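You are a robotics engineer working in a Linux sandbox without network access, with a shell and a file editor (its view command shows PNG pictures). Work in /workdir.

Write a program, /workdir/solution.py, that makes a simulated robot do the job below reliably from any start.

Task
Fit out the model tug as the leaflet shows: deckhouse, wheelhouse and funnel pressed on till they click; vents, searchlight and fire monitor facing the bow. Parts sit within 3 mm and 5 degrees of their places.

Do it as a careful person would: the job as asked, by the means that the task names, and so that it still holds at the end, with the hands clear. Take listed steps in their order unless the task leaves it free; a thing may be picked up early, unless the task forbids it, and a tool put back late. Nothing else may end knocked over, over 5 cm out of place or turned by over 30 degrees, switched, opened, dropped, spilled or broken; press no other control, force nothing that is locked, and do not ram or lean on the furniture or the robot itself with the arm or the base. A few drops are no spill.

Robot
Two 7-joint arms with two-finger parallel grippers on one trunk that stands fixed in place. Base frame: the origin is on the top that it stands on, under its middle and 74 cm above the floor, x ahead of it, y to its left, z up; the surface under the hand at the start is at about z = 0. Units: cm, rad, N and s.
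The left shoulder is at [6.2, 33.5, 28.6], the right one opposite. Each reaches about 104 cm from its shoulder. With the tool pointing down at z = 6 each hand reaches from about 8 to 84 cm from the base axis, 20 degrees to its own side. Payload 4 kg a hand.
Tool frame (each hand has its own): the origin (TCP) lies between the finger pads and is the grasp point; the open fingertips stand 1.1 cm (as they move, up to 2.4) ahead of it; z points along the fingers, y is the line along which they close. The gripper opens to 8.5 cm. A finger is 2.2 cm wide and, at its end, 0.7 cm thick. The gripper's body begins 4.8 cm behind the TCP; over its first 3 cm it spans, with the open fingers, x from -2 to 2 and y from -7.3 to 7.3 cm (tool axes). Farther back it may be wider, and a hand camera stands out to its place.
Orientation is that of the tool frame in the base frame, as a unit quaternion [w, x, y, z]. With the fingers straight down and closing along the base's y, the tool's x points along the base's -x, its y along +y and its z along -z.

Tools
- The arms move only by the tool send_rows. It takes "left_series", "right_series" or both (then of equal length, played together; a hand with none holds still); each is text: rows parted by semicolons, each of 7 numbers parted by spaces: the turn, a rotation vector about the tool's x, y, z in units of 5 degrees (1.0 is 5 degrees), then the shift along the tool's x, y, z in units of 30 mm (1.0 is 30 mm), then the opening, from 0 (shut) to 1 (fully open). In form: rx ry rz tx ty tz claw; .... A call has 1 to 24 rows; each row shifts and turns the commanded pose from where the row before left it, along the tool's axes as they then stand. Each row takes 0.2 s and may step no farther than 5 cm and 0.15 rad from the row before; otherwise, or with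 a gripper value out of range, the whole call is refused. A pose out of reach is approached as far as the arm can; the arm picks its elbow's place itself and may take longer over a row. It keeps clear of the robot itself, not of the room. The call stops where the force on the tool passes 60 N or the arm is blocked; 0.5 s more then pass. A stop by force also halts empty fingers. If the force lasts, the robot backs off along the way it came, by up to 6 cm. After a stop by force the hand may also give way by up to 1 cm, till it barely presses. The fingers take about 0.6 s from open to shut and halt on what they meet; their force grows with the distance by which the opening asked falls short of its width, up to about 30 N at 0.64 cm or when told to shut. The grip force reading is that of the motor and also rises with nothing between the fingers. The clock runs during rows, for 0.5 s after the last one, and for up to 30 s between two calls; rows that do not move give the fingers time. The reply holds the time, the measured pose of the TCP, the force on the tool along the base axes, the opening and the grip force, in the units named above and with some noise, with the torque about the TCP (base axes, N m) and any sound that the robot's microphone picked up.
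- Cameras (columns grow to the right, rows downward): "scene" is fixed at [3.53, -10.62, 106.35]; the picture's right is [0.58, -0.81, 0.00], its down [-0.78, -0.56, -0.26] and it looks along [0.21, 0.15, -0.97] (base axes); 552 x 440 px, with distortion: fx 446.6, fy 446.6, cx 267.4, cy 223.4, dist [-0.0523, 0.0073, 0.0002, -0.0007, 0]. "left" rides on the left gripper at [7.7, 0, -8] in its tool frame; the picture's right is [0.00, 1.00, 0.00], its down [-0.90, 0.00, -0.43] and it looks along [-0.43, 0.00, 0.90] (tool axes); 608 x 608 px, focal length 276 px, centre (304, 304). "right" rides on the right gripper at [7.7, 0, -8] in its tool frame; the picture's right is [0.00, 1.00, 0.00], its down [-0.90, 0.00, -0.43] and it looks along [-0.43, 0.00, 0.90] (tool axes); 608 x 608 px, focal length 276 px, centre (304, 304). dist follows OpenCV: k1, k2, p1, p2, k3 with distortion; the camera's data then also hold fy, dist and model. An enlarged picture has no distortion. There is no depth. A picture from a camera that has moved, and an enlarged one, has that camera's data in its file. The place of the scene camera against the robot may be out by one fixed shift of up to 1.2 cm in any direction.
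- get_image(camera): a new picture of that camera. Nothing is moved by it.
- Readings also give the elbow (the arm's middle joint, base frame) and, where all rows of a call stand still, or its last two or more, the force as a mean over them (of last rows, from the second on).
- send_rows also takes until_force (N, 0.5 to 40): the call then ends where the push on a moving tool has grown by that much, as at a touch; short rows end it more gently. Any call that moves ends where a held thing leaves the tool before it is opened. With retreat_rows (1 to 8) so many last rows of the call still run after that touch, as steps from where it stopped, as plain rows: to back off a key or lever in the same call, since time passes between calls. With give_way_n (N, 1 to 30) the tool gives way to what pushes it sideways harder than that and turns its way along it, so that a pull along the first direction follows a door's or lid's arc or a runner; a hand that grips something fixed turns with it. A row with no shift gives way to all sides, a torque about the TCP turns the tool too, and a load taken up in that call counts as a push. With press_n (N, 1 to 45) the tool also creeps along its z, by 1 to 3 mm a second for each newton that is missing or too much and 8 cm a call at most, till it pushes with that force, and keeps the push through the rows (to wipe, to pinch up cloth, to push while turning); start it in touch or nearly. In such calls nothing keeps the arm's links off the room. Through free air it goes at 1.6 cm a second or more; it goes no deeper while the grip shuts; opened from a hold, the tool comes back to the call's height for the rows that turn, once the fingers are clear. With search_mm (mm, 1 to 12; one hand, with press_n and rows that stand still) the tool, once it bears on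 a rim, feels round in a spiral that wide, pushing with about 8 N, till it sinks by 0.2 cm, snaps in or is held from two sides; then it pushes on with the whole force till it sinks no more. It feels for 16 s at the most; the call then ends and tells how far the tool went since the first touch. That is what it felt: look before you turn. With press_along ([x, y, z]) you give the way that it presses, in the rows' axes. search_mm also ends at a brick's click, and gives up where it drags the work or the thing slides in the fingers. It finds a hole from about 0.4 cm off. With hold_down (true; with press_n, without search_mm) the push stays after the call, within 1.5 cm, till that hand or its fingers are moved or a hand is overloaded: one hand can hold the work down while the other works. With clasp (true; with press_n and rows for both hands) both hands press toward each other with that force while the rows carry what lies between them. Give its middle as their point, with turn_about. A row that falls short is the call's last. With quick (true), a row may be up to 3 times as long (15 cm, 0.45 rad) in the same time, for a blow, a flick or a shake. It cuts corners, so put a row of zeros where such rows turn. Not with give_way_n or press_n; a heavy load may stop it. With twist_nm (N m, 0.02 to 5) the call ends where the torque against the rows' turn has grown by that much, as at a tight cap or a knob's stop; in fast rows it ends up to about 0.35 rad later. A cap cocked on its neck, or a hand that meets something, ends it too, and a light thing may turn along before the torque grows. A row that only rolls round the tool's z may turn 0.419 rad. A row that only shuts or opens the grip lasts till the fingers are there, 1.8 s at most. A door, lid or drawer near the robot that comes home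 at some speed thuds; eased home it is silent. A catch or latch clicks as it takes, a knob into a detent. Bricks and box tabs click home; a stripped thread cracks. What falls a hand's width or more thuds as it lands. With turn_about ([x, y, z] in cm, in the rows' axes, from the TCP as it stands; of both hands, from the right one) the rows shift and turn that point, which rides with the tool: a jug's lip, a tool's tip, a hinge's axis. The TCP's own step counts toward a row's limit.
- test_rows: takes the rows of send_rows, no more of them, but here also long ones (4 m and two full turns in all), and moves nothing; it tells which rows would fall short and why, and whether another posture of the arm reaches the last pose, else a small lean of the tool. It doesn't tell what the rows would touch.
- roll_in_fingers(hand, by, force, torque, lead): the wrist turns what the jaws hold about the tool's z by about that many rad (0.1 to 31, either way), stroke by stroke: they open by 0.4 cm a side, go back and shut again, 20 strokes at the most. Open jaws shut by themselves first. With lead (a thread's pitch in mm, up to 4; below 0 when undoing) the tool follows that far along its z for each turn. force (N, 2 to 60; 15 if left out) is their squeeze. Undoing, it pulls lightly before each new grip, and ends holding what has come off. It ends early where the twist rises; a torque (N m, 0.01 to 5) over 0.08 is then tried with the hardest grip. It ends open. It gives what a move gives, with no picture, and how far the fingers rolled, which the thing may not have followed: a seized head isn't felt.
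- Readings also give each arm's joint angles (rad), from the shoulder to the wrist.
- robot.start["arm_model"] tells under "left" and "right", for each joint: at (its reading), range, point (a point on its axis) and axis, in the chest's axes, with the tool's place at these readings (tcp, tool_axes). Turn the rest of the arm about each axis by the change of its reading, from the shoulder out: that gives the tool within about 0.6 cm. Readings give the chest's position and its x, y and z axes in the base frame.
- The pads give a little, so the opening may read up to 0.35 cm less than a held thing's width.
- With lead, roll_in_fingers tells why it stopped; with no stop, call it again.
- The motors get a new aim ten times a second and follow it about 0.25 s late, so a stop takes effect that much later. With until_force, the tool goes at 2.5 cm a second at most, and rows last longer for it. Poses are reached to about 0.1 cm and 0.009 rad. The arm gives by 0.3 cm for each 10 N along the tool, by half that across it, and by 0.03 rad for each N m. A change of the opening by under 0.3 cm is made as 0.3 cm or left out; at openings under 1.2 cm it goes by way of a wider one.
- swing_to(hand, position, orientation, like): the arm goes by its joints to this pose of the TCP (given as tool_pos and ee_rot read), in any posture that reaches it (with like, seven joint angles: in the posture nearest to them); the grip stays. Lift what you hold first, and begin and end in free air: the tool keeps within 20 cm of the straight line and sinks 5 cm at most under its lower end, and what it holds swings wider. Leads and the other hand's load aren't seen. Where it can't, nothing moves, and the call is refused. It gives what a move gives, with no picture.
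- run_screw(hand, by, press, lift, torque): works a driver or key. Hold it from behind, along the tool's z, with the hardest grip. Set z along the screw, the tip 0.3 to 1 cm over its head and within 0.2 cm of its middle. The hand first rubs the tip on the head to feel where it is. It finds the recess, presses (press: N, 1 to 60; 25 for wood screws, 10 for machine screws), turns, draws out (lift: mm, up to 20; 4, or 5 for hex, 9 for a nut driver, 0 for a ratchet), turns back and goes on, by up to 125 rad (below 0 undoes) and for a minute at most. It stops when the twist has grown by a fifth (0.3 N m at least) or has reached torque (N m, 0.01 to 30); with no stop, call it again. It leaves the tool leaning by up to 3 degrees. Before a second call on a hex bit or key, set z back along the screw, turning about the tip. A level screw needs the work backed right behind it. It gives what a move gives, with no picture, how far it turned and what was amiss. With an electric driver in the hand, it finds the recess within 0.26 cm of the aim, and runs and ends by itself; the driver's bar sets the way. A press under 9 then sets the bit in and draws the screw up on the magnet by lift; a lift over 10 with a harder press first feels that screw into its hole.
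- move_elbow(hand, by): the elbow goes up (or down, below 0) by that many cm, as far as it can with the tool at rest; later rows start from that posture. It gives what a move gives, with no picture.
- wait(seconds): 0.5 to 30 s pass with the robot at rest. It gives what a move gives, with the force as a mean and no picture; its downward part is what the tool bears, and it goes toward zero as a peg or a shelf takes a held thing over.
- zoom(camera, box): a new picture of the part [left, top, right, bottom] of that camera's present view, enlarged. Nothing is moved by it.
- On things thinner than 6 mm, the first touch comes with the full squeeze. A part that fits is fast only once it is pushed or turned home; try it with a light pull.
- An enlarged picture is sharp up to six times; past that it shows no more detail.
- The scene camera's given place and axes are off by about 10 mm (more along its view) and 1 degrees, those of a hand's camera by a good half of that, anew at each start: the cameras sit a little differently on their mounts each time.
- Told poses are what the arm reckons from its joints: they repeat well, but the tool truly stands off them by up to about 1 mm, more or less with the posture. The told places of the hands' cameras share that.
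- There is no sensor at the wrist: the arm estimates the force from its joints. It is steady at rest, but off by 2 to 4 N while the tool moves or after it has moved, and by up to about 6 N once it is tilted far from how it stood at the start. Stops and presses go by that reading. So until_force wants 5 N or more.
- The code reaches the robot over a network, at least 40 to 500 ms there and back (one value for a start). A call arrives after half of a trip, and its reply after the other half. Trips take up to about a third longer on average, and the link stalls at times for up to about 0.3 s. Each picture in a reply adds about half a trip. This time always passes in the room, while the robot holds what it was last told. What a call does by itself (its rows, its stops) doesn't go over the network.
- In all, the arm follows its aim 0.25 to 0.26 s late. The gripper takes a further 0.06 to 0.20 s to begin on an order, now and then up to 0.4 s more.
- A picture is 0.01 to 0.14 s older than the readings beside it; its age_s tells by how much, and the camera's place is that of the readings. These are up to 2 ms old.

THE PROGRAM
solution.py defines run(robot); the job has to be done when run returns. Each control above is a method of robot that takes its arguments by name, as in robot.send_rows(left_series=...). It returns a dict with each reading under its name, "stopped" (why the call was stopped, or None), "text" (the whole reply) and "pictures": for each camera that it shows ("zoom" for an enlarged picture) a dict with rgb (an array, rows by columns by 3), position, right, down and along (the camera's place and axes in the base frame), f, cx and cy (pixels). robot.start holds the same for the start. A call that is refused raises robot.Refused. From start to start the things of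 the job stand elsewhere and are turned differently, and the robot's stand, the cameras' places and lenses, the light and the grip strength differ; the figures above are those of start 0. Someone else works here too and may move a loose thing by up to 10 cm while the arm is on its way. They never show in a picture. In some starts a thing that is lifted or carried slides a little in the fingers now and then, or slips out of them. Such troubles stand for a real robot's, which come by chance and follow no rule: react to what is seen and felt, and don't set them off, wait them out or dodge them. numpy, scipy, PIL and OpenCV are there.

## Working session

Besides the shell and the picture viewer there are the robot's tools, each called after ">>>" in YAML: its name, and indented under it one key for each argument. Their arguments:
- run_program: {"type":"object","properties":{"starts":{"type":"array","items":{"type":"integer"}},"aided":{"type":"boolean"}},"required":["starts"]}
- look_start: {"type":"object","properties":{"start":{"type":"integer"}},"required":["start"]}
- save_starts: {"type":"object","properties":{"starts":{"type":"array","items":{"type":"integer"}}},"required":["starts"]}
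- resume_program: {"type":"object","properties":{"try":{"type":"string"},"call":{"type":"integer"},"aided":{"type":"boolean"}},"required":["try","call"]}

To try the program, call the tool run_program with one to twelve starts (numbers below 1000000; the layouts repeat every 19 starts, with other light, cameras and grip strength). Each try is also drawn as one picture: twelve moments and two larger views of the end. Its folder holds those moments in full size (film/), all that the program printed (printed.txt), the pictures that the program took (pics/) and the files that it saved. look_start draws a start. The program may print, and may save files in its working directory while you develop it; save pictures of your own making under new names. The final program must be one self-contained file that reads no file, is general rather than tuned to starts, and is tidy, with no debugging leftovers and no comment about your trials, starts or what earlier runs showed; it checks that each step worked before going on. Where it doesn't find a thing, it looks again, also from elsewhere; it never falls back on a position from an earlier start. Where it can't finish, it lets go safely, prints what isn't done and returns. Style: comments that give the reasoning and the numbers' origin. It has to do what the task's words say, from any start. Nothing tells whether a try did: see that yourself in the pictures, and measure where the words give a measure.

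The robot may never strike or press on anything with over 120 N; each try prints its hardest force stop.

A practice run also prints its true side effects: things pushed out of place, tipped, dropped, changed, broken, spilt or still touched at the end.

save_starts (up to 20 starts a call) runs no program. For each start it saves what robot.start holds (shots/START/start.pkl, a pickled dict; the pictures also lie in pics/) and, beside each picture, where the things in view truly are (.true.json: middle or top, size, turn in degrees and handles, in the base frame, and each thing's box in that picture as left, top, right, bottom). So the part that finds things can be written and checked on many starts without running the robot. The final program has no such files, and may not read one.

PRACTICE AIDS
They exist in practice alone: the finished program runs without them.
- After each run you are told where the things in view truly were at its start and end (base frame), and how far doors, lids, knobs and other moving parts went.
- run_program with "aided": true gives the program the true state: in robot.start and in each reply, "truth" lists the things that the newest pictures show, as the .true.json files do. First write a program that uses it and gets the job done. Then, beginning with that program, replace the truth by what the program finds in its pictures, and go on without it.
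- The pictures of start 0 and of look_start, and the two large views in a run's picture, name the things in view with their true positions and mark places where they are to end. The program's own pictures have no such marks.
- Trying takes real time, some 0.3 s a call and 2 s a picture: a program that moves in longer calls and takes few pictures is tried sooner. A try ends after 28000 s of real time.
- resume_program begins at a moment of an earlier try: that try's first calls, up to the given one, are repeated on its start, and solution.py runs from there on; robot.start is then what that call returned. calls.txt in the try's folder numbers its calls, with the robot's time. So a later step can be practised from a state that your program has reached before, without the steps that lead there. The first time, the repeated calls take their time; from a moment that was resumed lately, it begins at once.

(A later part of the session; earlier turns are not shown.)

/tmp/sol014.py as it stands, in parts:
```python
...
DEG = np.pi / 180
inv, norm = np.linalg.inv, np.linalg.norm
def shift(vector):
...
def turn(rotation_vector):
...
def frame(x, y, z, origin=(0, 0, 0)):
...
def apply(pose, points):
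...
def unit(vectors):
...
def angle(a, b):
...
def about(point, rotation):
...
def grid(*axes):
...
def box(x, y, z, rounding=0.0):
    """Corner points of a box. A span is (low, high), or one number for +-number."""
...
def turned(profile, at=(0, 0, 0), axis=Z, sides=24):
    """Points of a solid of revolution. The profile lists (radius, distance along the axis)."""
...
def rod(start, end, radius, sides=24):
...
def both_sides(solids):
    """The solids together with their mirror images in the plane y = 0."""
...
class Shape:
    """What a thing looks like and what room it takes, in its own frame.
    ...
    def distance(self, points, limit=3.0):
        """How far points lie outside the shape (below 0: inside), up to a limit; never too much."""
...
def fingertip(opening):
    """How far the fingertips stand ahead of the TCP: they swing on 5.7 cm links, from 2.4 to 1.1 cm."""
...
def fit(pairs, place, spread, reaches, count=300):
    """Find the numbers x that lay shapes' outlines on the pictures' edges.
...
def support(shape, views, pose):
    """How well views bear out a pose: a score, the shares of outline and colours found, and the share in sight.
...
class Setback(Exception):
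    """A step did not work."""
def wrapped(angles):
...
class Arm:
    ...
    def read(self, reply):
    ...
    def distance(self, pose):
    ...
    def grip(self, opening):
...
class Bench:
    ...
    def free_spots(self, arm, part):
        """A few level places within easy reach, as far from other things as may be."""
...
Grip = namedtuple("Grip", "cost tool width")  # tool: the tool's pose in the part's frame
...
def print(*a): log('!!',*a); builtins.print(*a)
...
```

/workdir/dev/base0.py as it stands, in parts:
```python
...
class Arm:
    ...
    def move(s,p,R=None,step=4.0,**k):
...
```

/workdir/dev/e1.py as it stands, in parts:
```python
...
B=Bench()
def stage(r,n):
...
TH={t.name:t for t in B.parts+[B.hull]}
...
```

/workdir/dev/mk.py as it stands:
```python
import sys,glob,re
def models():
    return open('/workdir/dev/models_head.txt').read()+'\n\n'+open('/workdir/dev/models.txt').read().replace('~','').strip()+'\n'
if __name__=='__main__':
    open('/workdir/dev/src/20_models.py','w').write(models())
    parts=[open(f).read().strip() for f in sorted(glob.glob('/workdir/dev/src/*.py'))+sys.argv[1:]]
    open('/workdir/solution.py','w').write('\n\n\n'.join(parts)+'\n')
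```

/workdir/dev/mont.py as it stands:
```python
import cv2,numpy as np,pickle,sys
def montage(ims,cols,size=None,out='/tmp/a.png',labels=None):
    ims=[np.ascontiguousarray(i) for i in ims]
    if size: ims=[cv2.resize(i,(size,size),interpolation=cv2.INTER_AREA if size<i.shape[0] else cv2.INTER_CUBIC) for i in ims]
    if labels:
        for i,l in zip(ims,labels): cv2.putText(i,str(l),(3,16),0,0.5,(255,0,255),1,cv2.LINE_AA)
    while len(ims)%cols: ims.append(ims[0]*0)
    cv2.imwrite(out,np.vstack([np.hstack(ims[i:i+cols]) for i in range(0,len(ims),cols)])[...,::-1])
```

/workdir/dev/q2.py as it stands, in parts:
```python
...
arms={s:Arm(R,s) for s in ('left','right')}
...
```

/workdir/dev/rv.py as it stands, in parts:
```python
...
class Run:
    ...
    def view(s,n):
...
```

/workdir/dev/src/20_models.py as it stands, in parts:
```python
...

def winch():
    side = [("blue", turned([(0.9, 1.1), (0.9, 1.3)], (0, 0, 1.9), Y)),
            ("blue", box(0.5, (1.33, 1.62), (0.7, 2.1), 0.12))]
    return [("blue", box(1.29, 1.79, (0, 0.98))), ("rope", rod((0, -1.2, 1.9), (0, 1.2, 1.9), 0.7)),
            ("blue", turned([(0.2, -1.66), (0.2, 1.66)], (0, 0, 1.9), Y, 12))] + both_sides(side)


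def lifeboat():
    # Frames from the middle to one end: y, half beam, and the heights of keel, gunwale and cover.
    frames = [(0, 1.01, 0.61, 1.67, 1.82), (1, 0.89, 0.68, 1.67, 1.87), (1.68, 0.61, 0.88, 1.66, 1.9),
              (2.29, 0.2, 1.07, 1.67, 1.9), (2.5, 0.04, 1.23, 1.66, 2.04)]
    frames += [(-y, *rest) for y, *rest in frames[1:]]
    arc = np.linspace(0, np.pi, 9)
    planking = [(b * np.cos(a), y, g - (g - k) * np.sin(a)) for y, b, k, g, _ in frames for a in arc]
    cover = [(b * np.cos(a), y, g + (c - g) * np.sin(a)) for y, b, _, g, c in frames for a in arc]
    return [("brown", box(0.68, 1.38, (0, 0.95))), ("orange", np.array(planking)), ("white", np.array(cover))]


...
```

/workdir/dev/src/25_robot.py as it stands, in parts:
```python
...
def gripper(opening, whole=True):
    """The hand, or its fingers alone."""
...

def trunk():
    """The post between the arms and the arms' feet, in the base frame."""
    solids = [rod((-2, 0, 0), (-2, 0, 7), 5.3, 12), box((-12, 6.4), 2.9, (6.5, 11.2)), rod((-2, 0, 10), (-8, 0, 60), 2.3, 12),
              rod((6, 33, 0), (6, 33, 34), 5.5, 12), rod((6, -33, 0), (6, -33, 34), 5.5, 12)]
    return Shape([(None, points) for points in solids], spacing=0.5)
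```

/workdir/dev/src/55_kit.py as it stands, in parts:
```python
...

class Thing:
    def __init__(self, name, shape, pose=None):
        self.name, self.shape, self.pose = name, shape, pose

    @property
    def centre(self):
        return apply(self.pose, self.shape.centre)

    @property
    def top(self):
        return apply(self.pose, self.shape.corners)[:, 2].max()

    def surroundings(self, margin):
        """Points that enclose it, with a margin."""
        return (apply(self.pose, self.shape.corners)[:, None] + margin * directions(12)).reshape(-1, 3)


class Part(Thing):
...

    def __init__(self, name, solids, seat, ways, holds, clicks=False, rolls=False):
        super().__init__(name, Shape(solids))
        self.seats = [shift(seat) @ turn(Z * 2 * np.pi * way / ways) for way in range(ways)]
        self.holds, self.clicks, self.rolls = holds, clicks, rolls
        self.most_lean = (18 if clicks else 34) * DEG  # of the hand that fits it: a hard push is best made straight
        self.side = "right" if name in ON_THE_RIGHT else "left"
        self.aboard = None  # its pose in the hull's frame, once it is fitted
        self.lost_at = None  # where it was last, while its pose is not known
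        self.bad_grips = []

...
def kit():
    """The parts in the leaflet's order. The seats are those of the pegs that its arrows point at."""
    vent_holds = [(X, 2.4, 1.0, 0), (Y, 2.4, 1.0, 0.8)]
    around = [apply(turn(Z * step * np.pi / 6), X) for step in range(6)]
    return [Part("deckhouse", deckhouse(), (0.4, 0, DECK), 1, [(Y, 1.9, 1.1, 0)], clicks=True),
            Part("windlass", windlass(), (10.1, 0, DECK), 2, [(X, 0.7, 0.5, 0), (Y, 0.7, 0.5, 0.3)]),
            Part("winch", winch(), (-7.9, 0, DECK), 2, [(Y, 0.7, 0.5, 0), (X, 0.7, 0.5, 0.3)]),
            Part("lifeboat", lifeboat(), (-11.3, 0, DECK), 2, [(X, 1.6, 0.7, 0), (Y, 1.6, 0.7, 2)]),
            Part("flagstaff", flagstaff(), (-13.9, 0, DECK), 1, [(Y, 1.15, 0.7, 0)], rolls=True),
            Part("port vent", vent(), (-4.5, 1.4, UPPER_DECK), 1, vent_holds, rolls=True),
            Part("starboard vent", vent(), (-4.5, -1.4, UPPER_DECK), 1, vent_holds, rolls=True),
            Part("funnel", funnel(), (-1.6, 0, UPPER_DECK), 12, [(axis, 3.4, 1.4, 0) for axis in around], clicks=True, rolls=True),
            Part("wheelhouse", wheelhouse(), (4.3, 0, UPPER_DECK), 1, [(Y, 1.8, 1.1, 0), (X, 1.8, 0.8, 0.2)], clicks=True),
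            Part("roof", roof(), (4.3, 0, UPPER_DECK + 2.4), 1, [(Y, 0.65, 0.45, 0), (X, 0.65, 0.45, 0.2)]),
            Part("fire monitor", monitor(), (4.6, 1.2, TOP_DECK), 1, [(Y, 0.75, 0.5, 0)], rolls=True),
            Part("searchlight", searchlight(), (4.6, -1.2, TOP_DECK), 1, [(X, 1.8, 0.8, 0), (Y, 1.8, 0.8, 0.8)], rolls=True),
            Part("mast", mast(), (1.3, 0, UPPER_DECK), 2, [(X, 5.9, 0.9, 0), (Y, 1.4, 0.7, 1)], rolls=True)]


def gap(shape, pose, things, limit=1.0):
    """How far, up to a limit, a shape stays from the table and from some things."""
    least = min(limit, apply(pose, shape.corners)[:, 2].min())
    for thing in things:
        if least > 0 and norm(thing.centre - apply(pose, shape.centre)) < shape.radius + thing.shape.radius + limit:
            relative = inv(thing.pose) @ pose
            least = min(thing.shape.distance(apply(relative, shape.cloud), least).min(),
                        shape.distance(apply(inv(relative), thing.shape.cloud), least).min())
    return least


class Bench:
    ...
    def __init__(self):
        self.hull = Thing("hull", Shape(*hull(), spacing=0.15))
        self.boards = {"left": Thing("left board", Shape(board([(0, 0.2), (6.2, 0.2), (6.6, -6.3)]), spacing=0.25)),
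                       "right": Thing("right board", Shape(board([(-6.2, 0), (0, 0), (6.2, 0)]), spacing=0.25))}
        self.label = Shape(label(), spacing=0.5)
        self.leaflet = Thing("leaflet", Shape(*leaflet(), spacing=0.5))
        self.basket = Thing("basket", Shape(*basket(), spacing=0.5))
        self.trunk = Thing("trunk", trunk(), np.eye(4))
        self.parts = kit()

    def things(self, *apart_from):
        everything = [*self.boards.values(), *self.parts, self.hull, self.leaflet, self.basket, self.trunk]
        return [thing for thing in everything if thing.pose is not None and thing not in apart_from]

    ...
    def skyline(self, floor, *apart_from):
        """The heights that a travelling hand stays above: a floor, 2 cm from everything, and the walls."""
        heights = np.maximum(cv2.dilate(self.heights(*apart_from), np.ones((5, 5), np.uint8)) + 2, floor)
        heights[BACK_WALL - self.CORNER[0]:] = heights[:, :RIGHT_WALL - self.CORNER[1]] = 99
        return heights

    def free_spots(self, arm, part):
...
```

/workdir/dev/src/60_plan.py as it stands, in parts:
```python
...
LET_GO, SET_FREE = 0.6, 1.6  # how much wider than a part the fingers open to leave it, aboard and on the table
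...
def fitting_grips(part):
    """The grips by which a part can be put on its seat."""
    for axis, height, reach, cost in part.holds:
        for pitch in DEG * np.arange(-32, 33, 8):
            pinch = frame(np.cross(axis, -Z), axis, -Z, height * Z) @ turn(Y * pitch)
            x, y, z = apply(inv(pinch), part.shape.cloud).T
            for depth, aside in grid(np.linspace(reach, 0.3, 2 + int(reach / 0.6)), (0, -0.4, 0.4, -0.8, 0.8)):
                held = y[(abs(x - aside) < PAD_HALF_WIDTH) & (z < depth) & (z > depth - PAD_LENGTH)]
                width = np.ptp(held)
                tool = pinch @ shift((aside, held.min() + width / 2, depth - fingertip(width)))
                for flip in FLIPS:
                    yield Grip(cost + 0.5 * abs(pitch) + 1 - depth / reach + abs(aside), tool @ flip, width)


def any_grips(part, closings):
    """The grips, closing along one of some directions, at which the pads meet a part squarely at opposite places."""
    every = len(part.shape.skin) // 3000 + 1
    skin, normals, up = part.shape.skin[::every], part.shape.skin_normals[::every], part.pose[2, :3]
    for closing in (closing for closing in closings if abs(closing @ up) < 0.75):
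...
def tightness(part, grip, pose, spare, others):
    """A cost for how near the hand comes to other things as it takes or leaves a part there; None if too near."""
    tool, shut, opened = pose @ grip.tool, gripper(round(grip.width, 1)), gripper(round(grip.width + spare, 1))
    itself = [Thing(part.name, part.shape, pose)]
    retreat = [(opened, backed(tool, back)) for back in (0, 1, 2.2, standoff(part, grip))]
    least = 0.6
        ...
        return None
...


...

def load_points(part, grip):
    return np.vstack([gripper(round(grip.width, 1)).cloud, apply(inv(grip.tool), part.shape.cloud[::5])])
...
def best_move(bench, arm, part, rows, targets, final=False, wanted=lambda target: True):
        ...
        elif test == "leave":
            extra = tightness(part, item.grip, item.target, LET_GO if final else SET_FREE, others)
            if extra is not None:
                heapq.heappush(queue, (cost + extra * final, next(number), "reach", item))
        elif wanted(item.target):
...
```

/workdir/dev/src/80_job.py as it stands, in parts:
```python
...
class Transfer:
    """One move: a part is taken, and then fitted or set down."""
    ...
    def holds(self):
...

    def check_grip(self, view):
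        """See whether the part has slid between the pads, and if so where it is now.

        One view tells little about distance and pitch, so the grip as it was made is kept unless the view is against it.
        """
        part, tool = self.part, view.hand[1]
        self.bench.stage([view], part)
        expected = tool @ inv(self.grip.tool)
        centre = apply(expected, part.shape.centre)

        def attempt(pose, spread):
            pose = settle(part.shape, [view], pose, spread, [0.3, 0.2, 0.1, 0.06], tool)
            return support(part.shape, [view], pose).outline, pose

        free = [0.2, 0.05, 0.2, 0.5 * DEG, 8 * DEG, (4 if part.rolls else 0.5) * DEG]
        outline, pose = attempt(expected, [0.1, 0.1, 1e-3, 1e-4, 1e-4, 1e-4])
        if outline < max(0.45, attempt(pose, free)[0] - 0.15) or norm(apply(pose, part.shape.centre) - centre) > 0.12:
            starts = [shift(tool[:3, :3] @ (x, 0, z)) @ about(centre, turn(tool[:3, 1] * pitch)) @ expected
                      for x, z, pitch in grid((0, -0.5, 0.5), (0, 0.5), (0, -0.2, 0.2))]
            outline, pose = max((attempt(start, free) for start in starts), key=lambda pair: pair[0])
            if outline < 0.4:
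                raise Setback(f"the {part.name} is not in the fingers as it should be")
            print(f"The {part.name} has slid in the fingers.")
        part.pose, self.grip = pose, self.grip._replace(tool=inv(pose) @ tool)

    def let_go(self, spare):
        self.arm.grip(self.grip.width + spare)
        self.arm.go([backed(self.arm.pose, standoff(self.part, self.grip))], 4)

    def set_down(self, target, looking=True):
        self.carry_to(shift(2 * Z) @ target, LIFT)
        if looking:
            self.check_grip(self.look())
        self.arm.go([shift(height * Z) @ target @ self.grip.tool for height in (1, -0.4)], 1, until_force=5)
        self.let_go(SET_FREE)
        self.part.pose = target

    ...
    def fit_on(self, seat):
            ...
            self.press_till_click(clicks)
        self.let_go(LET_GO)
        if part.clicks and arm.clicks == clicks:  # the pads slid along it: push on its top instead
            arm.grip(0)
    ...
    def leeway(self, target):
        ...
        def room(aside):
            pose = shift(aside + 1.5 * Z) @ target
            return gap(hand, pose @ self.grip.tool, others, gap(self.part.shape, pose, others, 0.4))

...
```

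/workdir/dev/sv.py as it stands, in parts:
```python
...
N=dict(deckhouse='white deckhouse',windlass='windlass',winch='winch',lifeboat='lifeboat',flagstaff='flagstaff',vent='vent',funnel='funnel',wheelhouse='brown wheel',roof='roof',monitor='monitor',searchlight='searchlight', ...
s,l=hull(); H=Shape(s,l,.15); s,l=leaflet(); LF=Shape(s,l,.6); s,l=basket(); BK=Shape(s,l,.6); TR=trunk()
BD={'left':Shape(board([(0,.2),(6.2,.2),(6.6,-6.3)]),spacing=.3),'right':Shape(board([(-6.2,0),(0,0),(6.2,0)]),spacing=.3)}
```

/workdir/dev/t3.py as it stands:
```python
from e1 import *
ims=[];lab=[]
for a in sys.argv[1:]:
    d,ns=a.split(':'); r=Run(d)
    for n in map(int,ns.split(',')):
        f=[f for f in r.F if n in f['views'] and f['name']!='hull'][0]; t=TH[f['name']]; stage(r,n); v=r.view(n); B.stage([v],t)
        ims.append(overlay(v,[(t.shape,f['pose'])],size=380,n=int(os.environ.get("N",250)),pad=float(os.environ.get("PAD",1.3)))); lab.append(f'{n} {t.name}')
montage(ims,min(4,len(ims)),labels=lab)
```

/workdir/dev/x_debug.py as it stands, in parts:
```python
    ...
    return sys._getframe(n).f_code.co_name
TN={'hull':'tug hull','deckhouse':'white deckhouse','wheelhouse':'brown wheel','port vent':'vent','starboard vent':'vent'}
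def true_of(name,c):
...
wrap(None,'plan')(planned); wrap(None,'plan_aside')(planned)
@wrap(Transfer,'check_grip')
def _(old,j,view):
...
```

```bash
cd /workdir/runs/015_start194; cp /tmp/sol014.py /workdir/solution.py; head -3 log.txt; awk '$5==0' log.txt | sed -E 's/\[[^]]*\] z \[[^]]*\] //; s/  +/ /g' | cut -c1-230
```

```text
left across -72 0 0 [17.2  26.34  1.94] z [-0.92  0.26 -0.31] x [ 0.3  -0.08 -0.95] gap -4.9 every row is in reach
left across -72 0 -1.5 [18.64 25.93  1.94] z [-0.92  0.26 -0.31] x [ 0.3  -0.08 -0.95] gap -4.9 every row is in reach
left across -72 1 0 [17.2  26.34  1.94] z [-0.92  0.26 -0.31] x [-0.3   0.08  0.95] gap -1.3 every row is in reach
left across -72 0 0 x [ 0.3 -0.08 -0.95] gap -4.9 every row is in reach
left across -72 1 0 x [-0.3 0.08 0.95] gap -1.3 every row is in reach
left across -60 0 0 x [ 0.48 -0.14 -0.87] gap -2.0 every row is in reach
left across -60 1 0 x [-0.48 0.14 0.87] gap 0.2 every row is in reach
left across -48 0 0 x [ 0.64 -0.18 -0.74] gap 0.3 every row is in reach
left across -48 1 0 x [-0.64 0.18 0.74] gap 0.3 every row is in reach
left across -36 0 0 x [ 0.78 -0.22 -0.59] gap 0.4 every row is in reach
left across -36 1 0 x [-0.78 0.22 0.59] gap 0.4 every row is in reach
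left across -24 0 0 x [ 0.88 -0.25 -0.41] gap 0.6 every row is in reach
left across -24 1 0 x [-0.88 0.25 0.41] gap 0.6 every row is in reach
left across -12 0 0 x [ 0.94 -0.27 -0.21] gap 0.7 left hand would fall short: row 2, 3 (row 2: joint 4 at its end (1 is at the shoulder); short by 3.4 cm and 0.0 rad; no clear posture reaches the last pose from here; it does with 
left across -12 1 0 x [-0.94 0.27 0.21] gap -1.8 left hand would fall short: row 2, 3 (row 2: the arm would meet the robot's body; short by 13.1 cm and 0.0 rad; no clear posture reaches the last pose from here; it does with the to
left across 0 0 0 x [ 0.96 -0.27 0. ] gap -0.4 left hand would fall short: row 2, 3 (row 2: joint 4 at its end (1 is at the shoulder); short by 9.8 cm and 0.0 rad; no clear posture reaches the last pose from here; it does with the
left across 0 1 0 x [-0.96 0.27 0. ] gap -3.8 left hand would fall short: row 1, 2, 3 (row 1: the arm would meet the robot's body; short by 2.2 cm and 0.367 rad; no clear posture reaches the last pose from here; it does with the t
left along -24 0 0 x [-0.25 -0.88 -0.41] gap 0.6 left hand would fall short: row 2, 3 (row 2: joint 4 at its end (1 is at the shoulder); short by 0.8 cm and 0.0 rad; no clear posture reaches the last pose from here; it does with t
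left along -24 1 0 x [0.25 0.88 0.41] gap 0.6 left hand would fall short: row 2, 3 (row 2: the arm would meet the robot's body; short by 0.3 cm and 0.0 rad; no clear posture reaches the last pose from here; it does with the tool t
left along -12 0 0 x [-0.27 -0.94 -0.21] gap 0.1 left hand would fall short: row 2, 3 (row 2: joint 4 at its end (1 is at the shoulder); short by 7.0 cm and 0.0 rad; no clear posture reaches the last pose from here; it does with t
left along -12 1 0 x [0.27 0.94 0.21] gap 0.1 left hand would fall short: row 2, 3 (row 2: joint 4 at its end (1 is at the shoulder); short by 6.9 cm and 0.0 rad; no clear posture reaches the last pose from here; it does with the 
left along 0 0 0 x [-0.27 -0.96 0. ] gap -0.8 left hand would fall short: row 2, 3 (row 2: the arm would meet the robot's body; short by 13.9 cm and 0.0 rad; no clear posture reaches the last pose from here; it does with the tool 
left along 0 1 0 x [0.27 0.96 0. ] gap -0.8 left hand would fall short: row 2, 3 (row 2: the arm would meet the robot's body; short by 15.0 cm and 0.0 rad; no clear posture reaches the last pose from here; it does with the tool tu
left along 12 0 0 x [-0.27 -0.94 0.21] gap -1.2 left hand would fall short: row 1, 2, 3 (row 1: the arm would meet the robot's body; short by 0.8 cm and 0.087 rad; no clear posture reaches the last pose from here; it does with the
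left along 12 1 0 x [ 0.27 0.94 -0.21] gap -1.2 left hand would fall short: row 1, 2, 3 (row 1: the arm would meet the robot's body; short by 0.6 cm and 0.052 rad; no clear posture reaches the last pose from here; it does with the
left along 24 0 0 x [-0.25 -0.88 0.41] gap -1.2 left hand would fall short: row 1, 2, 3 (row 1: the arm would meet the robot's body; short by 0.9 cm and 0.105 rad; no clear posture reaches the last pose from here; it does with the
left along 24 1 0 x [ 0.25 0.88 -0.41] gap -1.2 left hand would fall short: row 1, 2, 3 (row 1: the arm would meet the robot's body; short by 1.1 cm and 0.087 rad; no clear posture reaches the last pose from here; it does with the
right across -72 0 0 x [ 0.3 -0.08 -0.95] gap -4.9 every row is in reach
right across -72 1 0 x [-0.3 0.08 0.95] gap -1.3 every row is in reach
right across -60 0 0 x [ 0.48 -0.14 -0.87] gap -2.0 every row is in reach
right across -60 1 0 x [-0.48 0.14 0.87] gap 0.2 every row is in reach
right across -48 0 0 x [ 0.64 -0.18 -0.74] gap 0.3 every row is in reach
right across -48 1 0 x [-0.64 0.18 0.74] gap 0.3 every row is in reach
right across -36 0 0 x [ 0.78 -0.22 -0.59] gap 0.4 every row is in reach
right across -36 1 0 x [-0.78 0.22 0.59] gap 0.4 every row is in reach
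right across -24 0 0 x [ 0.88 -0.25 -0.41] gap 0.6 every row is in reach
right across -24 1 0 x [-0.88 0.25 0.41] gap 0.6 every row is in reach
right across -12 0 0 x [ 0.94 -0.27 -0.21] gap 0.7 every row is in reach
right across -12 1 0 x [-0.94 0.27 0.21] gap -1.8 right hand would fall short: row 2, 3 (row 2: the arm would meet the other arm; short by 12.5 cm and 0.0 rad; no clear posture reaches the last pose from here; it does with the too
right across 0 0 0 x [ 0.96 -0.27 0. ] gap -0.4 right hand would fall short: row 2, 3 (row 2: the arm would meet the other arm; short by 14.6 cm and 0.0 rad; another posture of the arm reaches the last pose)
right across 0 1 0 x [-0.96 0.27 0. ] gap -3.8 right hand would fall short: row 1, 2, 3 (row 1: the arm would meet the other arm; short by 4.0 cm and 0.227 rad; no clear posture reaches the last pose from here; it does with the to
right along -24 0 0 x [-0.25 -0.88 -0.41] gap 0.6 every row is in reach
right along -24 1 0 x [0.25 0.88 0.41] gap 0.6 every row is in reach
right along -12 0 0 x [-0.27 -0.94 -0.21] gap 0.1 right hand would fall short: row 2, 3 (row 2: the arm would meet the other arm; short by 14.8 cm and 0.0 rad; another posture of the arm reaches the last pose)
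right along -12 1 0 x [0.27 0.94 0.21] gap 0.1 right hand would fall short: row 2, 3 (row 2: the arm would meet the other arm; short by 14.8 cm and 0.0 rad; another posture of the arm reaches the last pose)
right along 0 0 0 x [-0.27 -0.96 0. ] gap -0.8 right hand would fall short: row 1, 2, 3 (row 1: the arm would meet the other arm; short by 1.8 cm and 0.07 rad; no clear posture reaches the last pose from here; it does with the too
right along 0 1 0 x [0.27 0.96 0. ] gap -0.8 right hand would fall short: row 1, 2, 3 (row 1: the arm would meet the other arm; short by 2.1 cm and 0.052 rad; no clear posture reaches the last pose from here; it does with the tool
right along 12 0 0 x [-0.27 -0.94 0.21] gap -1.2 right hand would fall short: row 1, 2, 3 (row 1: the arm would meet the other arm; short by 3.4 cm and 0.122 rad; no clear posture reaches the last pose from here; it does with the 
right along 12 1 0 x [ 0.27 0.94 -0.21] gap -1.2 right hand would fall short: row 1, 2, 3 (row 1: the arm would meet the other arm; short by 3.2 cm and 0.087 rad; no clear posture reaches the last pose from here; it does with the 
right along 24 0 0 x [-0.25 -0.88 0.41] gap -1.2 right hand would fall short: row 1, 2, 3 (row 1: joint 6 at its end (1 is at the shoulder); short by 7.5 cm and 0.262 rad; no clear posture reaches the last pose from here; it does 
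right along 24 1 0 x [ 0.25 0.88 -0.41] gap -1.2 right hand would fall short: row 1, 2, 3 (row 1: joint 6 at its end (1 is at the shoulder); short by 7.1 cm and 0.192 rad; no clear posture reaches the last pose from here; it does 
```

```bash
cd /workdir/dev; sed -i '/^for s,arm in arms.items/,$d' q2.py; cat > q3.py <<'E'
from q2 import *
import rv
G=rv.__dict__
C=Counter()
def w(name):
    old=G[name]
    def f(*a,**k):
        r=old(*a,**k)
        if name=='routes': r=list(r)
        C[name,sys._getframe(1).f_code.co_name,r is not None and (r==0 or bool(r)) and r is not False]+=1; return r
    G[name]=f
for n in('pickup','tightness','can_do','routes'): w(n)
print(B.free_spots(arms['left'],p))
for s in ('left',):
    t=time.time(); m=G['plan'](B,arms[s],p); print(s,m and (m.target,m.grip),C,time.time()-t)
E
OMP_NUM_THREADS=1 python3 q3.py
```

```text
[array([34.  , 26.  ,  0.88]), array([34.  , 32.  ,  0.88]), array([45., 29.,  0.]), array([45., 35.,  0.]), array([38.  , 37.  ,  0.88])]
left None Counter({('tightness', '<genexpr>', False): 932, ('tightness', 'best_move', False): 307, ('tightness', 'best_move', True): 290, ('tightness', 'pickup', False): 72, ('tightness', '<genexpr>', True): 60, ('routes', 'can_do', False): 60, ('can_do', 'best_move', False): 60, ('routes', 'can_do', True): 56, ('tightness', 'pickup', True): 24, ('pickup', 'best_move', True): 24, ('pickup', 'best_move', False): 20}) 24.843246698379517
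```

```bash
cd /workdir/dev; python3 - <<'E'
import re
def sub(f,a,b,n=1):
    t=open(f).read(); assert t.count(a)>=1,(f,a); open(f,'w').write(t.replace(a,b) if n==0 else t.replace(a,b,n))
sub('src/25_robot.py','''def trunk():
    """The post between the arms and the arms' feet, in the base frame."""
    solids = [rod((-2, 0, 0), (-2, 0, 7), 5.3, 12), box((-12, 6.4), 2.9, (6.5, 11.2)), rod((-2, 0, 10), (-8, 0, 60), 2.3, 12),
              rod((6, 33, 0), (6, 33, 34), 5.5, 12), rod((6, -33, 0), (6, -33, 34), 5.5, 12)]
    return Shape([(None, points) for points in solids], spacing=0.5)''','''def post():
    """The scene camera's post between the arms, in the base frame."""
    solids = [rod((-2, 0, 0), (-2, 0, 7), 5.3, 12), box((-12, 6.4), 2.9, (6.5, 11.2)), rod((-2, 0, 10), (-8, 0, 60), 2.3, 12)]
    return Shape([(None, points) for points in solids], spacing=0.5)


def feet():
    """The columns on which the arms stand, in the base frame."""
    return Shape(both_sides([(None, rod((6, 33, 0), (6, 33, 34), 5.5, 12))]), spacing=0.5)''')
f='src/55_kit.py'
sub(f,'''        self.trunk = Thing("trunk", trunk(), np.eye(4))''','''        self.post, self.feet = Thing("post", post(), np.eye(4)), Thing("feet", feet(), np.eye(4))''')
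sub(f,'self.basket, self.trunk]','self.basket, self.post, self.feet]')
sub(f,'''        """The heights that a travelling hand stays above: a floor, 2 cm from everything, and the walls."""
        heights = np.maximum(cv2.dilate(self.heights(*apart_from), np.ones((5, 5), np.uint8)) + 2, floor)''','''        """The heights that a travelling hand stays above: a floor, 2 cm from everything, and the walls.

        The arms' feet cannot be climbed over; the robot itself keeps clear of those.
        """
        heights = np.maximum(cv2.dilate(self.heights(self.feet, *apart_from), np.ones((5, 5), np.uint8)) + 2, floor)''')
sub(f,'''class Thing:
    def __init__(self, name, shape, pose=None):
        self.name, self.shape, self.pose = name, shape, pose
''','''class Thing:
    """shape is what the cameras see of a thing, body what the fingers meet."""

    def __init__(self, name, shape, pose=None):
        self.name, self.shape, self.body, self.pose = name, shape, shape, pose
''')
sub(f,'''clicks=False, rolls=False):
        super().__init__(name, Shape(solids))
''','''clicks=False, rolls=False, body=None):
        super().__init__(name, Shape(solids))
        self.body = Shape(body) if body else self.shape
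''')
sub(f,'''[(Y, 0.7, 0.5, 0), (X, 0.7, 0.5, 0.3)]),''','''[(Y, 0.7, 0.5, 0), (X, 0.7, 0.5, 0.3)], body=winch_body()),''')
sub(f,'(Y, 1.6, 0.7, 2)]','(Y, 1.6, 0.7, 4)]')
sub(f,'''            least = min(thing.shape.distance(apply(relative, shape.cloud), least).min(),
                        shape.distance(apply(inv(relative), thing.shape.cloud), least).min())''','''            least = min(thing.body.distance(apply(relative, shape.cloud), least).min(),
                        shape.distance(apply(inv(relative), thing.body.cloud), least).min())''')
f='models.txt'
t=open(f).read(); a=t.index('def winch'); b=t.index('def lifeboat')
t=t[:a]+'''def winch():
    side = [("blue", turned([(~0.9, ~1.2), (~0.9, ~1.4)], (0, 0, ~1.9), Y)),
            ("blue", box(~0.5, (~1.42, ~1.65), (0.7, ~2.1), 0.1))]
    return [("blue", box(~1.29, ~1.79, (0, ~0.98))), ("rope", rod((0, -1.25, 1.9), (0, 1.25, 1.9), ~0.7)),
            ("blue", turned([(~0.3, ~-1.75), (~0.3, ~1.75)], (0, 0, 1.9), Y, 12))] + both_sides(side)


def winch_body():
    """No finger gets in between the drum's ends."""
    return winch()[:1] + [("blue", rod((0, -1.75, 1.9), (0, 1.75, 1.9), 0.9))]


'''+t[b:]
open(f,'w').write(t)
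f='src/60_plan.py'
sub(f,'apply(inv(pinch), part.shape.cloud).T','apply(inv(pinch), part.body.cloud).T')
sub(f,'''    every = len(part.shape.skin) // 3000 + 1
    skin, normals, up = part.shape.skin[::every], part.shape.skin_normals[::every], part.pose[2, :3]''','''    every = len(part.body.skin) // 3000 + 1
    skin, normals, up = part.body.skin[::every], part.body.skin_normals[::every], part.pose[2, :3]''')
sub(f,'Thing(part.name, part.shape, pose)','Thing(part.name, part.body, pose)')
sub(f,'''def load_points(''','''def release(move, others):
    """A cost for leaving a part at its target; None if it cannot be done. On a seat, a slight opening has to do if need be."""
    for spare, extra in ((LET_GO, 0), (0.2, 1)) if move.final else ((SET_FREE, 0),):
        cost = tightness(move.part, move.grip, move.target, spare, others)
        if cost is not None:
            return (cost + extra) * move.final
    return None


def load_points(''')
sub(f,'''            extra = tightness(part, item.grip, item.target, LET_GO if final else SET_FREE, others)
            if extra is not None:
                heapq.heappush(queue, (cost + extra * final, next(number), "reach", item))''','''            if (extra := release(item, others)) is not None:
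                heapq.heappush(queue, (cost + extra, next(number), "reach", item))''')
f='src/80_job.py'
sub(f,'gap(self.part.shape, pose, others, 0.4)','gap(self.part.body, pose, others, 0.4)')
sub(f,'self.arm.grip(self.grip.width + spare)','self.arm.grip(max(self.grip.width, self.arm.width * self.holds()) + spare)')
sub(f,'''        self.let_go(LET_GO)
        if part.clicks and''','''        room = gap(gripper(round(self.grip.width, 1)), target @ self.grip.tool, bench.things(part))
        self.let_go(LET_GO if release(self.move, bench.things(part)) < 1 else 0.45)
        if part.clicks and''')
sub('opt2.py',"'pick'","'take'")
sub('sv.py','; TR=trunk()','')
E
python3 mk.py x_debug.py; cat tools.py; (OMP_NUM_THREADS=1 python3 q3.py &  OMP_NUM_THREADS=1 python3 opt2.py '014*' winch; wait)
```

```text
import sys,glob,pickle,json,time,os
sys.path.insert(0,'/workdir/dev')
from mont import montage
def load(*skip):
    g=sys._getframe(1).f_globals
    for f in sorted(glob.glob('/workdir/dev/src/*.py')):
        if not any(s in f for s in skip): exec(compile(open(f).read(),f,'exec'),g)
    exec(compile(open('/workdir/dev/draw.py').read(),'draw.py','exec'),g)
    g['np'].set_printoptions(suppress=True,linewidth=200,precision=3)
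winch 0 rms 0.0203 maxchange 0.033
winch 1 rms 0.0137 maxchange 0.046
winch 2 rms 0.0112 maxchange 0.05
1 [ 0.9   1.2   0.9   1.4   1.9   0.5   1.42  1.65  2.1   1.29  1.79  0.98  0.7   0.3  -1.75  0.3   1.75] 
  [ 0.9   1.2   0.9   1.36  1.92  0.5   1.44  1.7   2.07  1.28  1.79  1.    0.7   0.3  -1.76  0.3   1.76]
[array([34.  , 26.  ,  0.88]), array([34.  , 32.  ,  0.88]), array([45., 29.,  0.]), array([45., 35.,  0.]), array([38.  , 37.  ,  0.88])]
left (array([[ 0.8 , -0.08, -0.59, 35.34],
       [-0.59,  0.07, -0.81, 27.82],
       [ 0.11,  0.99,  0.01,  2.24],
       [ 0.  ,  0.  ,  0.  ,  1.  ]]), Grip(cost=np.float64(0.29435631941541407), tool=array([[-0.04,  0.99, -0.1 ,  0.15],
       [-0.4 , -0.11, -0.91,  1.41],
       [-0.92, -0.  ,  0.4 ,  1.06],
       [ 0.  ,  0.  ,  0.  ,  1.  ]]), width=np.float64(2.5843790999118577))) Counter({('tightness', 'release', True): 5, ('tightness', 'pickup', True): 4, ('pickup', 'best_move', True): 4, ('tightness', 'release', False): 2, ('routes', 'can_do', True): 2, ('tightness', '<genexpr>', False): 1, ('tightness', '<genexpr>', True): 1, ('can_do', 'best_move', True): 1}) 2.9720191955566406
```

```bash
cd /workdir/dev; cat > ed.py <<'E'
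def sub(f,a,b,n=1):
    t=open(f).read(); assert t.count(a)>=1,(f,a); open(f,'w').write(t.replace(a,b) if n==0 else t.replace(a,b,n))
def block(f,start,end,new):
    t=open(f).read(); a=t.index(start); b=t.index(end,a+1) if end else len(t); open(f,'w').write(t[:a]+new+t[b:])
E
python3 - <<'E'
from ed import *
sub('models.txt','(~0.9, ~1.4)], (0, 0, ~1.9), Y)','(~0.9, ~1.36)], (0, 0, ~1.91), Y)'); sub('models.txt','(~1.42, ~1.65), (0.7, ~2.1)','(~1.44, ~1.7), (0.7, ~2.07)')
sub('models.txt','box(~1.29, ~1.79, (0, ~0.98))','box(~1.29, ~1.79, (0, ~0.99))')
f='src/80_job.py'
block(f,'        room = gap(gripper(round(self.grip.width, 1)), target','        if part.clicks and arm','''        cramped = gap(gripper(round(self.grip.width + LET_GO, 1)), target @ self.grip.tool, bench.things(part)) < 0
        self.let_go(0.75 * LET_GO if cramped else LET_GO)
''')
block(f,'    def check_grip','    def let_go','''    def check_grip(self, view):
        """See whether the part has slid between the pads, and if so where it is now.

        One view tells little about distance. So a small shift is taken for an error of the grip,
        which is sideways, and a larger one for a slide, which goes down unless the view is against that.
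        """
        part, tool = self.part, view.hand[1]
        self.bench.stage([view], part)
        expected, pinch = tool @ inv(self.grip.tool), apply(tool, (fingertip(self.grip.width) - 0.6) * Z)
        across = tool[:3, 1]
        ways = np.array([unit(np.cross(across, Z)), across, -Z])

        def slid(x):  # sideways, across the pads, down, pitch between the pads, and roll about its own axis
            return shift(x[:3] @ ways) @ about(pinch, turn(across * x[3])) @ expected @ turn(Z * x[4])

        def attempt(start, spread):
            x = start + fit([(part.shape, view)], lambda x: [inv(view.camera) @ slid(start + x)], spread, [0.3, 0.2, 0.1, 0.06])
            return support(part.shape, [view], slid(x)).outline, x

        roll = 8 * DEG if part.rolls else 1e-4
        shows_roll = part.shape.half_size[:2].max() > 1
        outline, x = attempt(np.zeros(5), [0.1, 0.1, 1e-3, 1e-4, roll / 4 if shows_roll else 1e-4])
        sliding = [0.01, 0.05, 0.4, 6 * DEG, roll]
        if outline < max(0.45, attempt(np.zeros(5), sliding)[0] - 0.12) or abs(x[0]) > 0.12:
            starts = grid([0], [0], (0, 0.4, 0.8), (0, -0.2, 0.2), (0, -0.35, 0.35) if part.rolls else [0])
            outline, x = max([(outline - 0.06, x)] + [attempt(start, sliding) for start in starts], key=lambda pair: pair[0])
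            if outline < 0.55:
                starts = grid((0, -0.5, 0.5), [0], (0, 0.5), (0, -0.3, 0.3), [0])
                outline, x = max([(outline, x)] + [attempt(start, [0.2, *sliding[1:]]) for start in starts], key=lambda pair: pair[0])
            if outline < 0.36:
                raise Setback(f"the {part.name} is not in the fingers as it should be")
            print(f"The {part.name} has slid in the fingers.")
        self.last = x
        part.pose, self.grip = slid(x), self.grip._replace(tool=inv(slid(x)) @ tool)

''')
E
python3 mk.py x_debug.py
cat > g1.py <<'E'
from e1 import *
import rv,time
rv.print=lambda *a:None
TN={'hull':'tug hull','deckhouse':'white deckhouse','wheelhouse':'brown wheel','port vent':'vent','starboard vent':'vent'}
for d in sys.argv[1:]:
    r=Run(d); j=None; out=''
    for f in r.F:
        if f['by']=='take': j=None
        if f['by']!='check_grip': continue
        n=f['views'][0]; stage(r,n); v=r.view(n); p=TH[f['name']]; V=r.V[n]
        if j is None:
            j=Transfer.__new__(Transfer); j.bench=B; j.part=p; j.grip=Grip(0,inv(p.pose)@V['pose'],V['w']+.05); g0=j.grip; out+=f"\n{p.name[:6]} "
        try: j.check_grip(v)
        except Setback: out+=f' v{n} LOST |'; continue
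        t=min([t for k,L in V['truth'].items() if TN.get(p.name,p.name) in k for t in L],key=lambda t:norm(p.centre-t['centre']))
        tool=v.hand[1]; A=np.array([unit(np.cross(tool[:3,1],Z)),tool[:3,1],-Z]); c0=apply(tool@inv(g0.tool),p.shape.centre)
        k=len(p.seats); dy=lambda P:wrapped(k*(t['yaw']*DEG-np.arctan2(P[1,0],P[0,0])))/k/DEG*(k<3)
        F=lambda x:','.join(f'{y:.0f}' for y in x).replace('-0','0')
        out+=f" v{n} {support(p.shape,[v],p.pose).outline*100:.0f} T{F((A@(t['centre']-c0))[::2]*100)},{dy(tool@inv(g0.tool)):.0f} E{F((A@(t['centre']-p.centre))[::2]*100)},{dy(p.pose):.0f},t{t['tilt']-angle(p.pose[:3,2],Z)/DEG:.0f} |".replace('-0','0')
    print(d,out)
E
export OMP_NUM_THREADS=1; python3 g1.py 014_start197 > /tmp/1 & python3 g1.py 014_start190 > /tmp/2; wait; cat /tmp/1 /tmp/2
```

```text
014_start197 
deckho  v19 85 T6,-1,0 E5,-1,0,t0 | v20 87 T2,36,0 E0,3,0,t0 | v21 89 T1,39,0 E-2,6,0,t0 |
windla  v29 83 T1,-3,0 E-6,-3,0,t0 | v30 81 T-7,-1,0 E-14,-1,0,t0 | v31 87 T-6,0,0 E-12,0,0,t1 |
winch  v39 85 T-9,3,0 E-11,3,0,t0 | v40 86 T-5,2,0 E-6,2,0,t0 | v41 88 T-5,0,0 E-5,0,0,t0 |
lifebo  v49 84 T-8,-2,0 E-6,-2,0,t0 | v50 74 T-11,4,-1 E-9,4,-1,t0 | v51 85 T-7,-7,0 E-5,-7,0,t0 |
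flagst  v59 74 T-4,7,-1 E-5,7,0,t0 | v60 73 T-1,5,-1 E-1,5,0,t0 | v61 68 T-7,7,0 E-10,7,0,t0 |
port v  v69 77 T2,-2,1 E-4,-2,1,t1 |
port v  v77 85 T0,-1,1 E-5,-1,1,t2 | v78 85 T-1,-3,1 E-6,-3,1,t1 |
port v  v91 80 T-2,-10,1 E-2,-3,0,t2 | v92 80 T-2,-10,1 E-1,-2,0,t2 |
port v  v98 83 T14,-3,-3 E17,-2,-3,t5 | v99 80 T1,14,-7 E5,17,-2,t-4 |
port v  v105 81 T-5,-2,0 E-4,-2,0,t0 | v106 87 T19,7,1 E14,18,3,t-4 | v107 77 T12,14,1 E6,25,3,t-1 |
starbo  v115 88 T-1,0,1 E-3,0,1,t0 | v116 81 T1,-1,0 E0,-1,0,t0 | v117 84 T-2,4,0 E-3,4,0,t0 |
funnel  v125 72 T-14,-2,0 E-25,-2,0,t0 | v126 66 T-6,-9,0 E-18,-9,0,t0 | v127 72 T-12,-6,0 E-23,-6,0,t0 |
wheelh  v135 96 T5,3,0 E-2,3,0,t0 | v136 91 T12,-2,0 E5,-2,0,t0 | v137 92 T9,0,0 E1,0,0,t0 |
roof  v145 94 T-2,3,0 E0,3,0,t1 | v146 87 T-4,-4,0 E-2,-4,0,t0 | v147 89 T-3,-6,0 E-1,-6,0,t0 |
fire m  v155 84 T9,-1,-1 E7,-1,0,t1 | v156 85 T-1,-2,0 E-3,-2,0,t0 | v157 88 T0,0,0 E-1,0,0,t0 |
search  v165 66 T9,6,0 E9,6,0,t0 | v166 72 T-1,-1,0 E-1,-1,0,t1 |
search  v172 71 T14,3,-1 E5,3,-1,t-1 | v173 73 T-11,9,0 E-11,1,0,t1 |
search  v179 82 T0,4,1 E3,4,1,t0 | v180 90 T-5,-2,0 E-3,-2,0,t0 | v181 82 T-4,20,0 E6,20,0,t0 |
mast  v189 66 T3,3,-1 E3,3,-2,t1 | v190 65 T2,2,-5 E3,2,-6,t0 | v191 63 T-5,2,-4 E-4,2,-6,t0 |
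mast  v199 65 T0,-3,0 E0,-3,0,t0 | v200 61 T0,-3,0 E0,-3,0,t1 | v201 59 T-1,-4,0 E-2,-4,0,t1 |
014_start190 
deckho  v19 84 T-4,3,0 E1,3,0,t0 | v20 86 T1,5,0 E6,5,0,t0 | v21 89 T-2,6,0 E3,7,0,t0 |
windla  v29 81 T-4,-9,1 E-8,-9,1,t1 | v30 93 T-5,-5,0 E-10,-5,0,t1 |
windla  v36 65 T-1,-11,1 E-1,-11,1,t0 | v37 64 T-7,1,0 E2,1,0,t0 |
windla  v43 78 T-9,0,-1 E-11,0,-1,t0 | v44 81 T-5,0,0 E-7,0,0,t0 | v45 80 T-5,7,0 E-6,8,0,t0 |
winch  v53 85 T11,-5,-3 E7,-5,-3,t0 | v54 86 T9,-5,-3 E5,-5,-3,t0 |
winch  v60 78 T-15,-4,-3 E-13,4,-3,t1 | v61 78 T2,-14,0 E-6,-15,0,t0 |
winch  v67 78 T0,-2,0 E-6,-2,0,t0 | v68 79 T-1,-4,0 E-6,-4,0,t0 | v69 82 T1,-3,1 E-3,-3,1,t0 |
lifebo  v77 76 T-5,-4,0 E-9,-4,0,t0 | v78 73 T-4,-7,0 E-8,-8,0,t1 | v79 74 T5,-11,1 E1,-12,1,t-1 |
flagst  v87 71 T6,3,0 E2,3,0,t0 | v88 70 T-2,-4,0 E-6,-4,-1,t0 | v89 65 T4,0,0 E1,0,0,t0 |
port v  v97 78 T4,2,0 E2,2,0,t0 | v98 77 T2,1,0 E-1,1,0,t0 | v99 80 T-3,2,-1 E-6,2,-1,t0 |
starbo  v107 80 T1,1,1 E-5,1,1,t1 | v108 78 T-1,-3,1 E-7,-3,1,t1 |
starbo  v114 86 T0,-2,0 E0,-2,0,t0 | v115 81 T3,1,0 E3,1,0,t0 | v116 77 T3,-4,0 E2,-4,0,t0 |
funnel  v124 69 T-8,-8,0 E-18,-8,0,t0 | v125 78 T-12,-10,0 E-19,-17,0,t-2 | v126 79 T-4,-11,0 E-11,-18,0,t-3 |
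wheelh  v134 89 T-3,-7,-1 E-10,-7,-1,t1 | v135 84 T-8,-2,-1 E-16,-2,-1,t0 | v136 87 T-2,4,-1 E-10,4,-1,t0 |
roof  v144 92 T6,-1,0 E-3,-1,0,t0 | v145 86 T4,-1,0 E-2,0,0,t0 | v146 86 T3,-1,0 E-5,-1,0,t0 |
fire m  v154 84 T3,1,0 E2,1,1,t2 | v155 79 T9,-1,0 E8,-1,2,t2 | v156 83 T5,4,0 E4,4,1,t2 |
search  v164 83 T-8,-2,1 E-7,-2,1,t0 | v165 89 T-8,6,0 E-6,6,0,t1 | v166 85 T-11,5,0 E-9,5,0,t1 |
mast  v174 64 T-2,-2,0 E-6,-2,-1,t0 | v175 70 T0,-2,0 E-4,-2,0,t1 | v176 71 T-7,-4,0 E-11,-4,0,t0 |
```

```bash
cd /workdir/dev; N=250 PAD=1.2 python3 t3.py 014_start197:127,190,106,181
```

```text
(no output)
```

View /tmp/a.png

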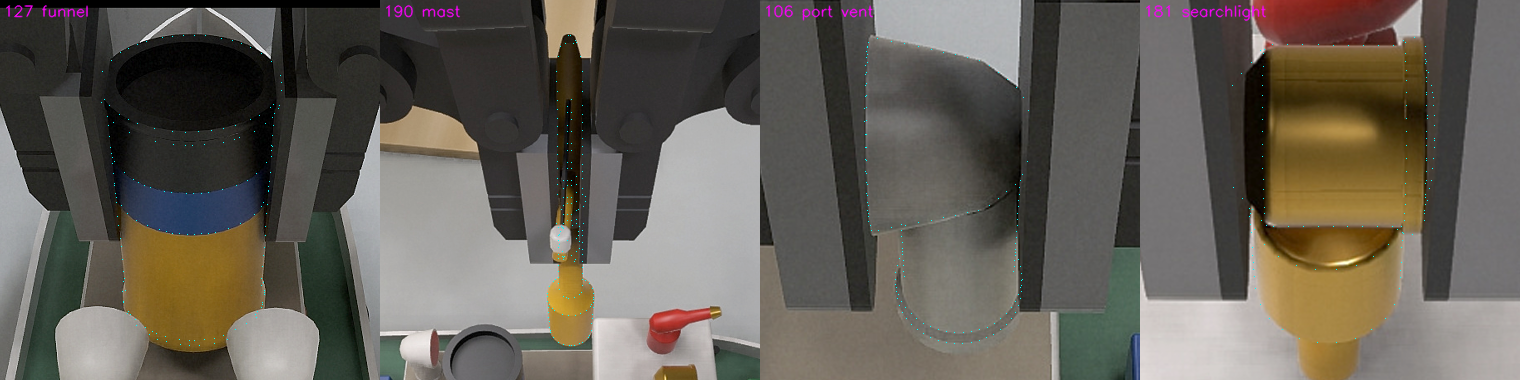

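```bash
cd /workdir/dev; export OMP_NUM_THREADS=1; python3 opt2.py '01[24]*' funnel 2>&1 | tail -3; sed -i 's|roll / 4 if shows_roll|roll if shows_roll|' src/80_job.py; sed -i "s|        if f\['by'\]!='check_grip': continue|        if f['by']!='check_grip' or not re.search(os.environ.get('P',''),f['name']): continue|; s/import rv,time/import rv,time,re/" g1.py; P='mast|flag|monitor' python3 g1.py 014_start197 014_start190;  for r in 190 197; do ./lg 014_start$r | grep -E "SEATED|FINAL" | grep -E "vent|flag|mast|moni|search"; done
```

```text
    s.d=d if '/' in d else '/workdir/runs/'+d; s.R=pickle.load(open(s.d+'/rec.pkl','rb'))
                                                               ~~~~^^^^^^^^^^^^^^^^^^^^^
FileNotFoundError: [Errno 2] No such file or directory: '/workdir/runs/012_start9/rec.pkl'
014_start197 
flagst  v59 74 T-4,7,-1 E-5,7,0,t0 | v60 73 T-1,5,-1 E-1,5,0,t0 | v61 67 T-7,7,0 E-11,7,0,t0 |
fire m  v155 84 T9,-1,-1 E7,-1,0,t1 | v156 85 T-1,-2,0 E-3,-2,0,t0 | v157 89 T0,0,0 E-1,0,0,t0 |
mast  v189 66 T3,3,-1 E3,3,-2,t1 | v190 71 T2,2,-5 E3,2,0,t0 | v191 72 T-5,2,-4 E-4,2,1,t0 |
mast  v199 65 T0,-3,0 E0,-3,0,t0 | v200 61 T0,-3,0 E0,-3,0,t1 | v201 60 T-1,-4,0 E-2,-4,0,t1 |
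014_start190 
flagst  v87 72 T6,3,0 E2,3,0,t0 | v88 69 T-2,-4,0 E-6,-4,-1,t0 | v89 65 T4,0,0 E1,0,0,t0 |
fire m  v154 84 T3,1,0 E2,1,2,t2 | v155 79 T9,-1,0 E8,-1,2,t2 | v156 83 T5,4,0 E4,4,1,t2 |
mast  v174 61 T-2,-2,0 E-6,-2,-2,t0 | v175 71 T0,-2,0 E-4,-2,0,t1 | v176 72 T-7,-4,0 E-11,-4,0,t0 |
 SEATED flagstaff [0.03 -0.01 0.02] [-0.1 -0.3 0.7]
 SEATED port vent [0 -0.02 0.07] [0.3 -0.1 -0.2]
 SEATED starboard vent [0 -0.02 0.06] [0.5 0 1.3]
 SEATED fire monitor [0.04 0.03 0.09] [-0.2 -0.3 -0.8]
 SEATED searchlight [-0.01 -0.03 0.05] [0 -0.8 1.4]
 SEATED mast [0.01 0.01 0.08] [0 -0.1 0.]
 SEATED flagstaff [0.03 0.02 0] [0.2 -0.3 0.5]
 SEATED port vent [0 0.01 0.04] [-0.3 -0.1 -1.2]
 SEATED starboard vent [0.01 -0.01 0.01] [-0.9 -0.2 -0.2]
 SEATED fire monitor [0.03 0.03 0.06] [-0.3 -0.4 -0.6]
 SEATED searchlight [-0.01 -0.03 0.05] [0.1 -0.8 1.7]
FINAL flagstaff [0.1 0.01 -0.04] 1 0
FINAL port vent [0.17 0.05 0.] -1 0
FINAL starboard vent [0.18 0.04 0.] 0 0
FINAL fire monitor [0.18 0.05 0.04] -1 0
FINAL searchlight [0.26 -0.02 -0.03] 1 0
FINAL mast [0.1 -0.05 -0.01] 0 0
 SEATED flagstaff [0.04 -0.01 0.12] [0 -0.3 -0.6]
 SEATED port vent [0.01 0 0.05] [0 -0.1 -0.5]
 SEATED starboard vent [0.01 -0.02 0.06] [0.2 0 0.1]
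 SEATED fire monitor [0 0.02 0.] [-0.4 0.2 -0.4]
 SEATED searchlight [0.01 -0.01 0.07] [-0.3 0.6 0.5]
 SEATED mast [0.1 0.04 0.03] [0.1 0 -4.3]
 SEATED mast [0.04 -0.02 0.05] [-0.1 0 -0.3]
 SEATED flagstaff [0.02 0 0.01] [-0.1 -0.2 -0.5]
 SEATED port vent [0.01 0.01 0.07] [0.1 0 -0.6]
 SEATED starboard vent [0.02 -0.01 0.02] [-0.2 -0.1 -1.4]
 SEATED fire monitor [0 0 0.06] [0.4 0.5 -0.8]
 SEATED searchlight [0 -0.04 0.09] [0.1 0.9 0.8]
FINAL flagstaff [0.06 -0.13 -0.04] 0 0
FINAL port vent [0.08 -0.06 0.] 0 0
FINAL starboard vent [0.03 -0.07 0.] 1 0
FINAL fire monitor [0.1 -0.03 0.04] 0 0
FINAL searchlight [0.15 0.01 -0.03] 0 0
FINAL mast [0.01 0.04 -0.01] 0 0
```

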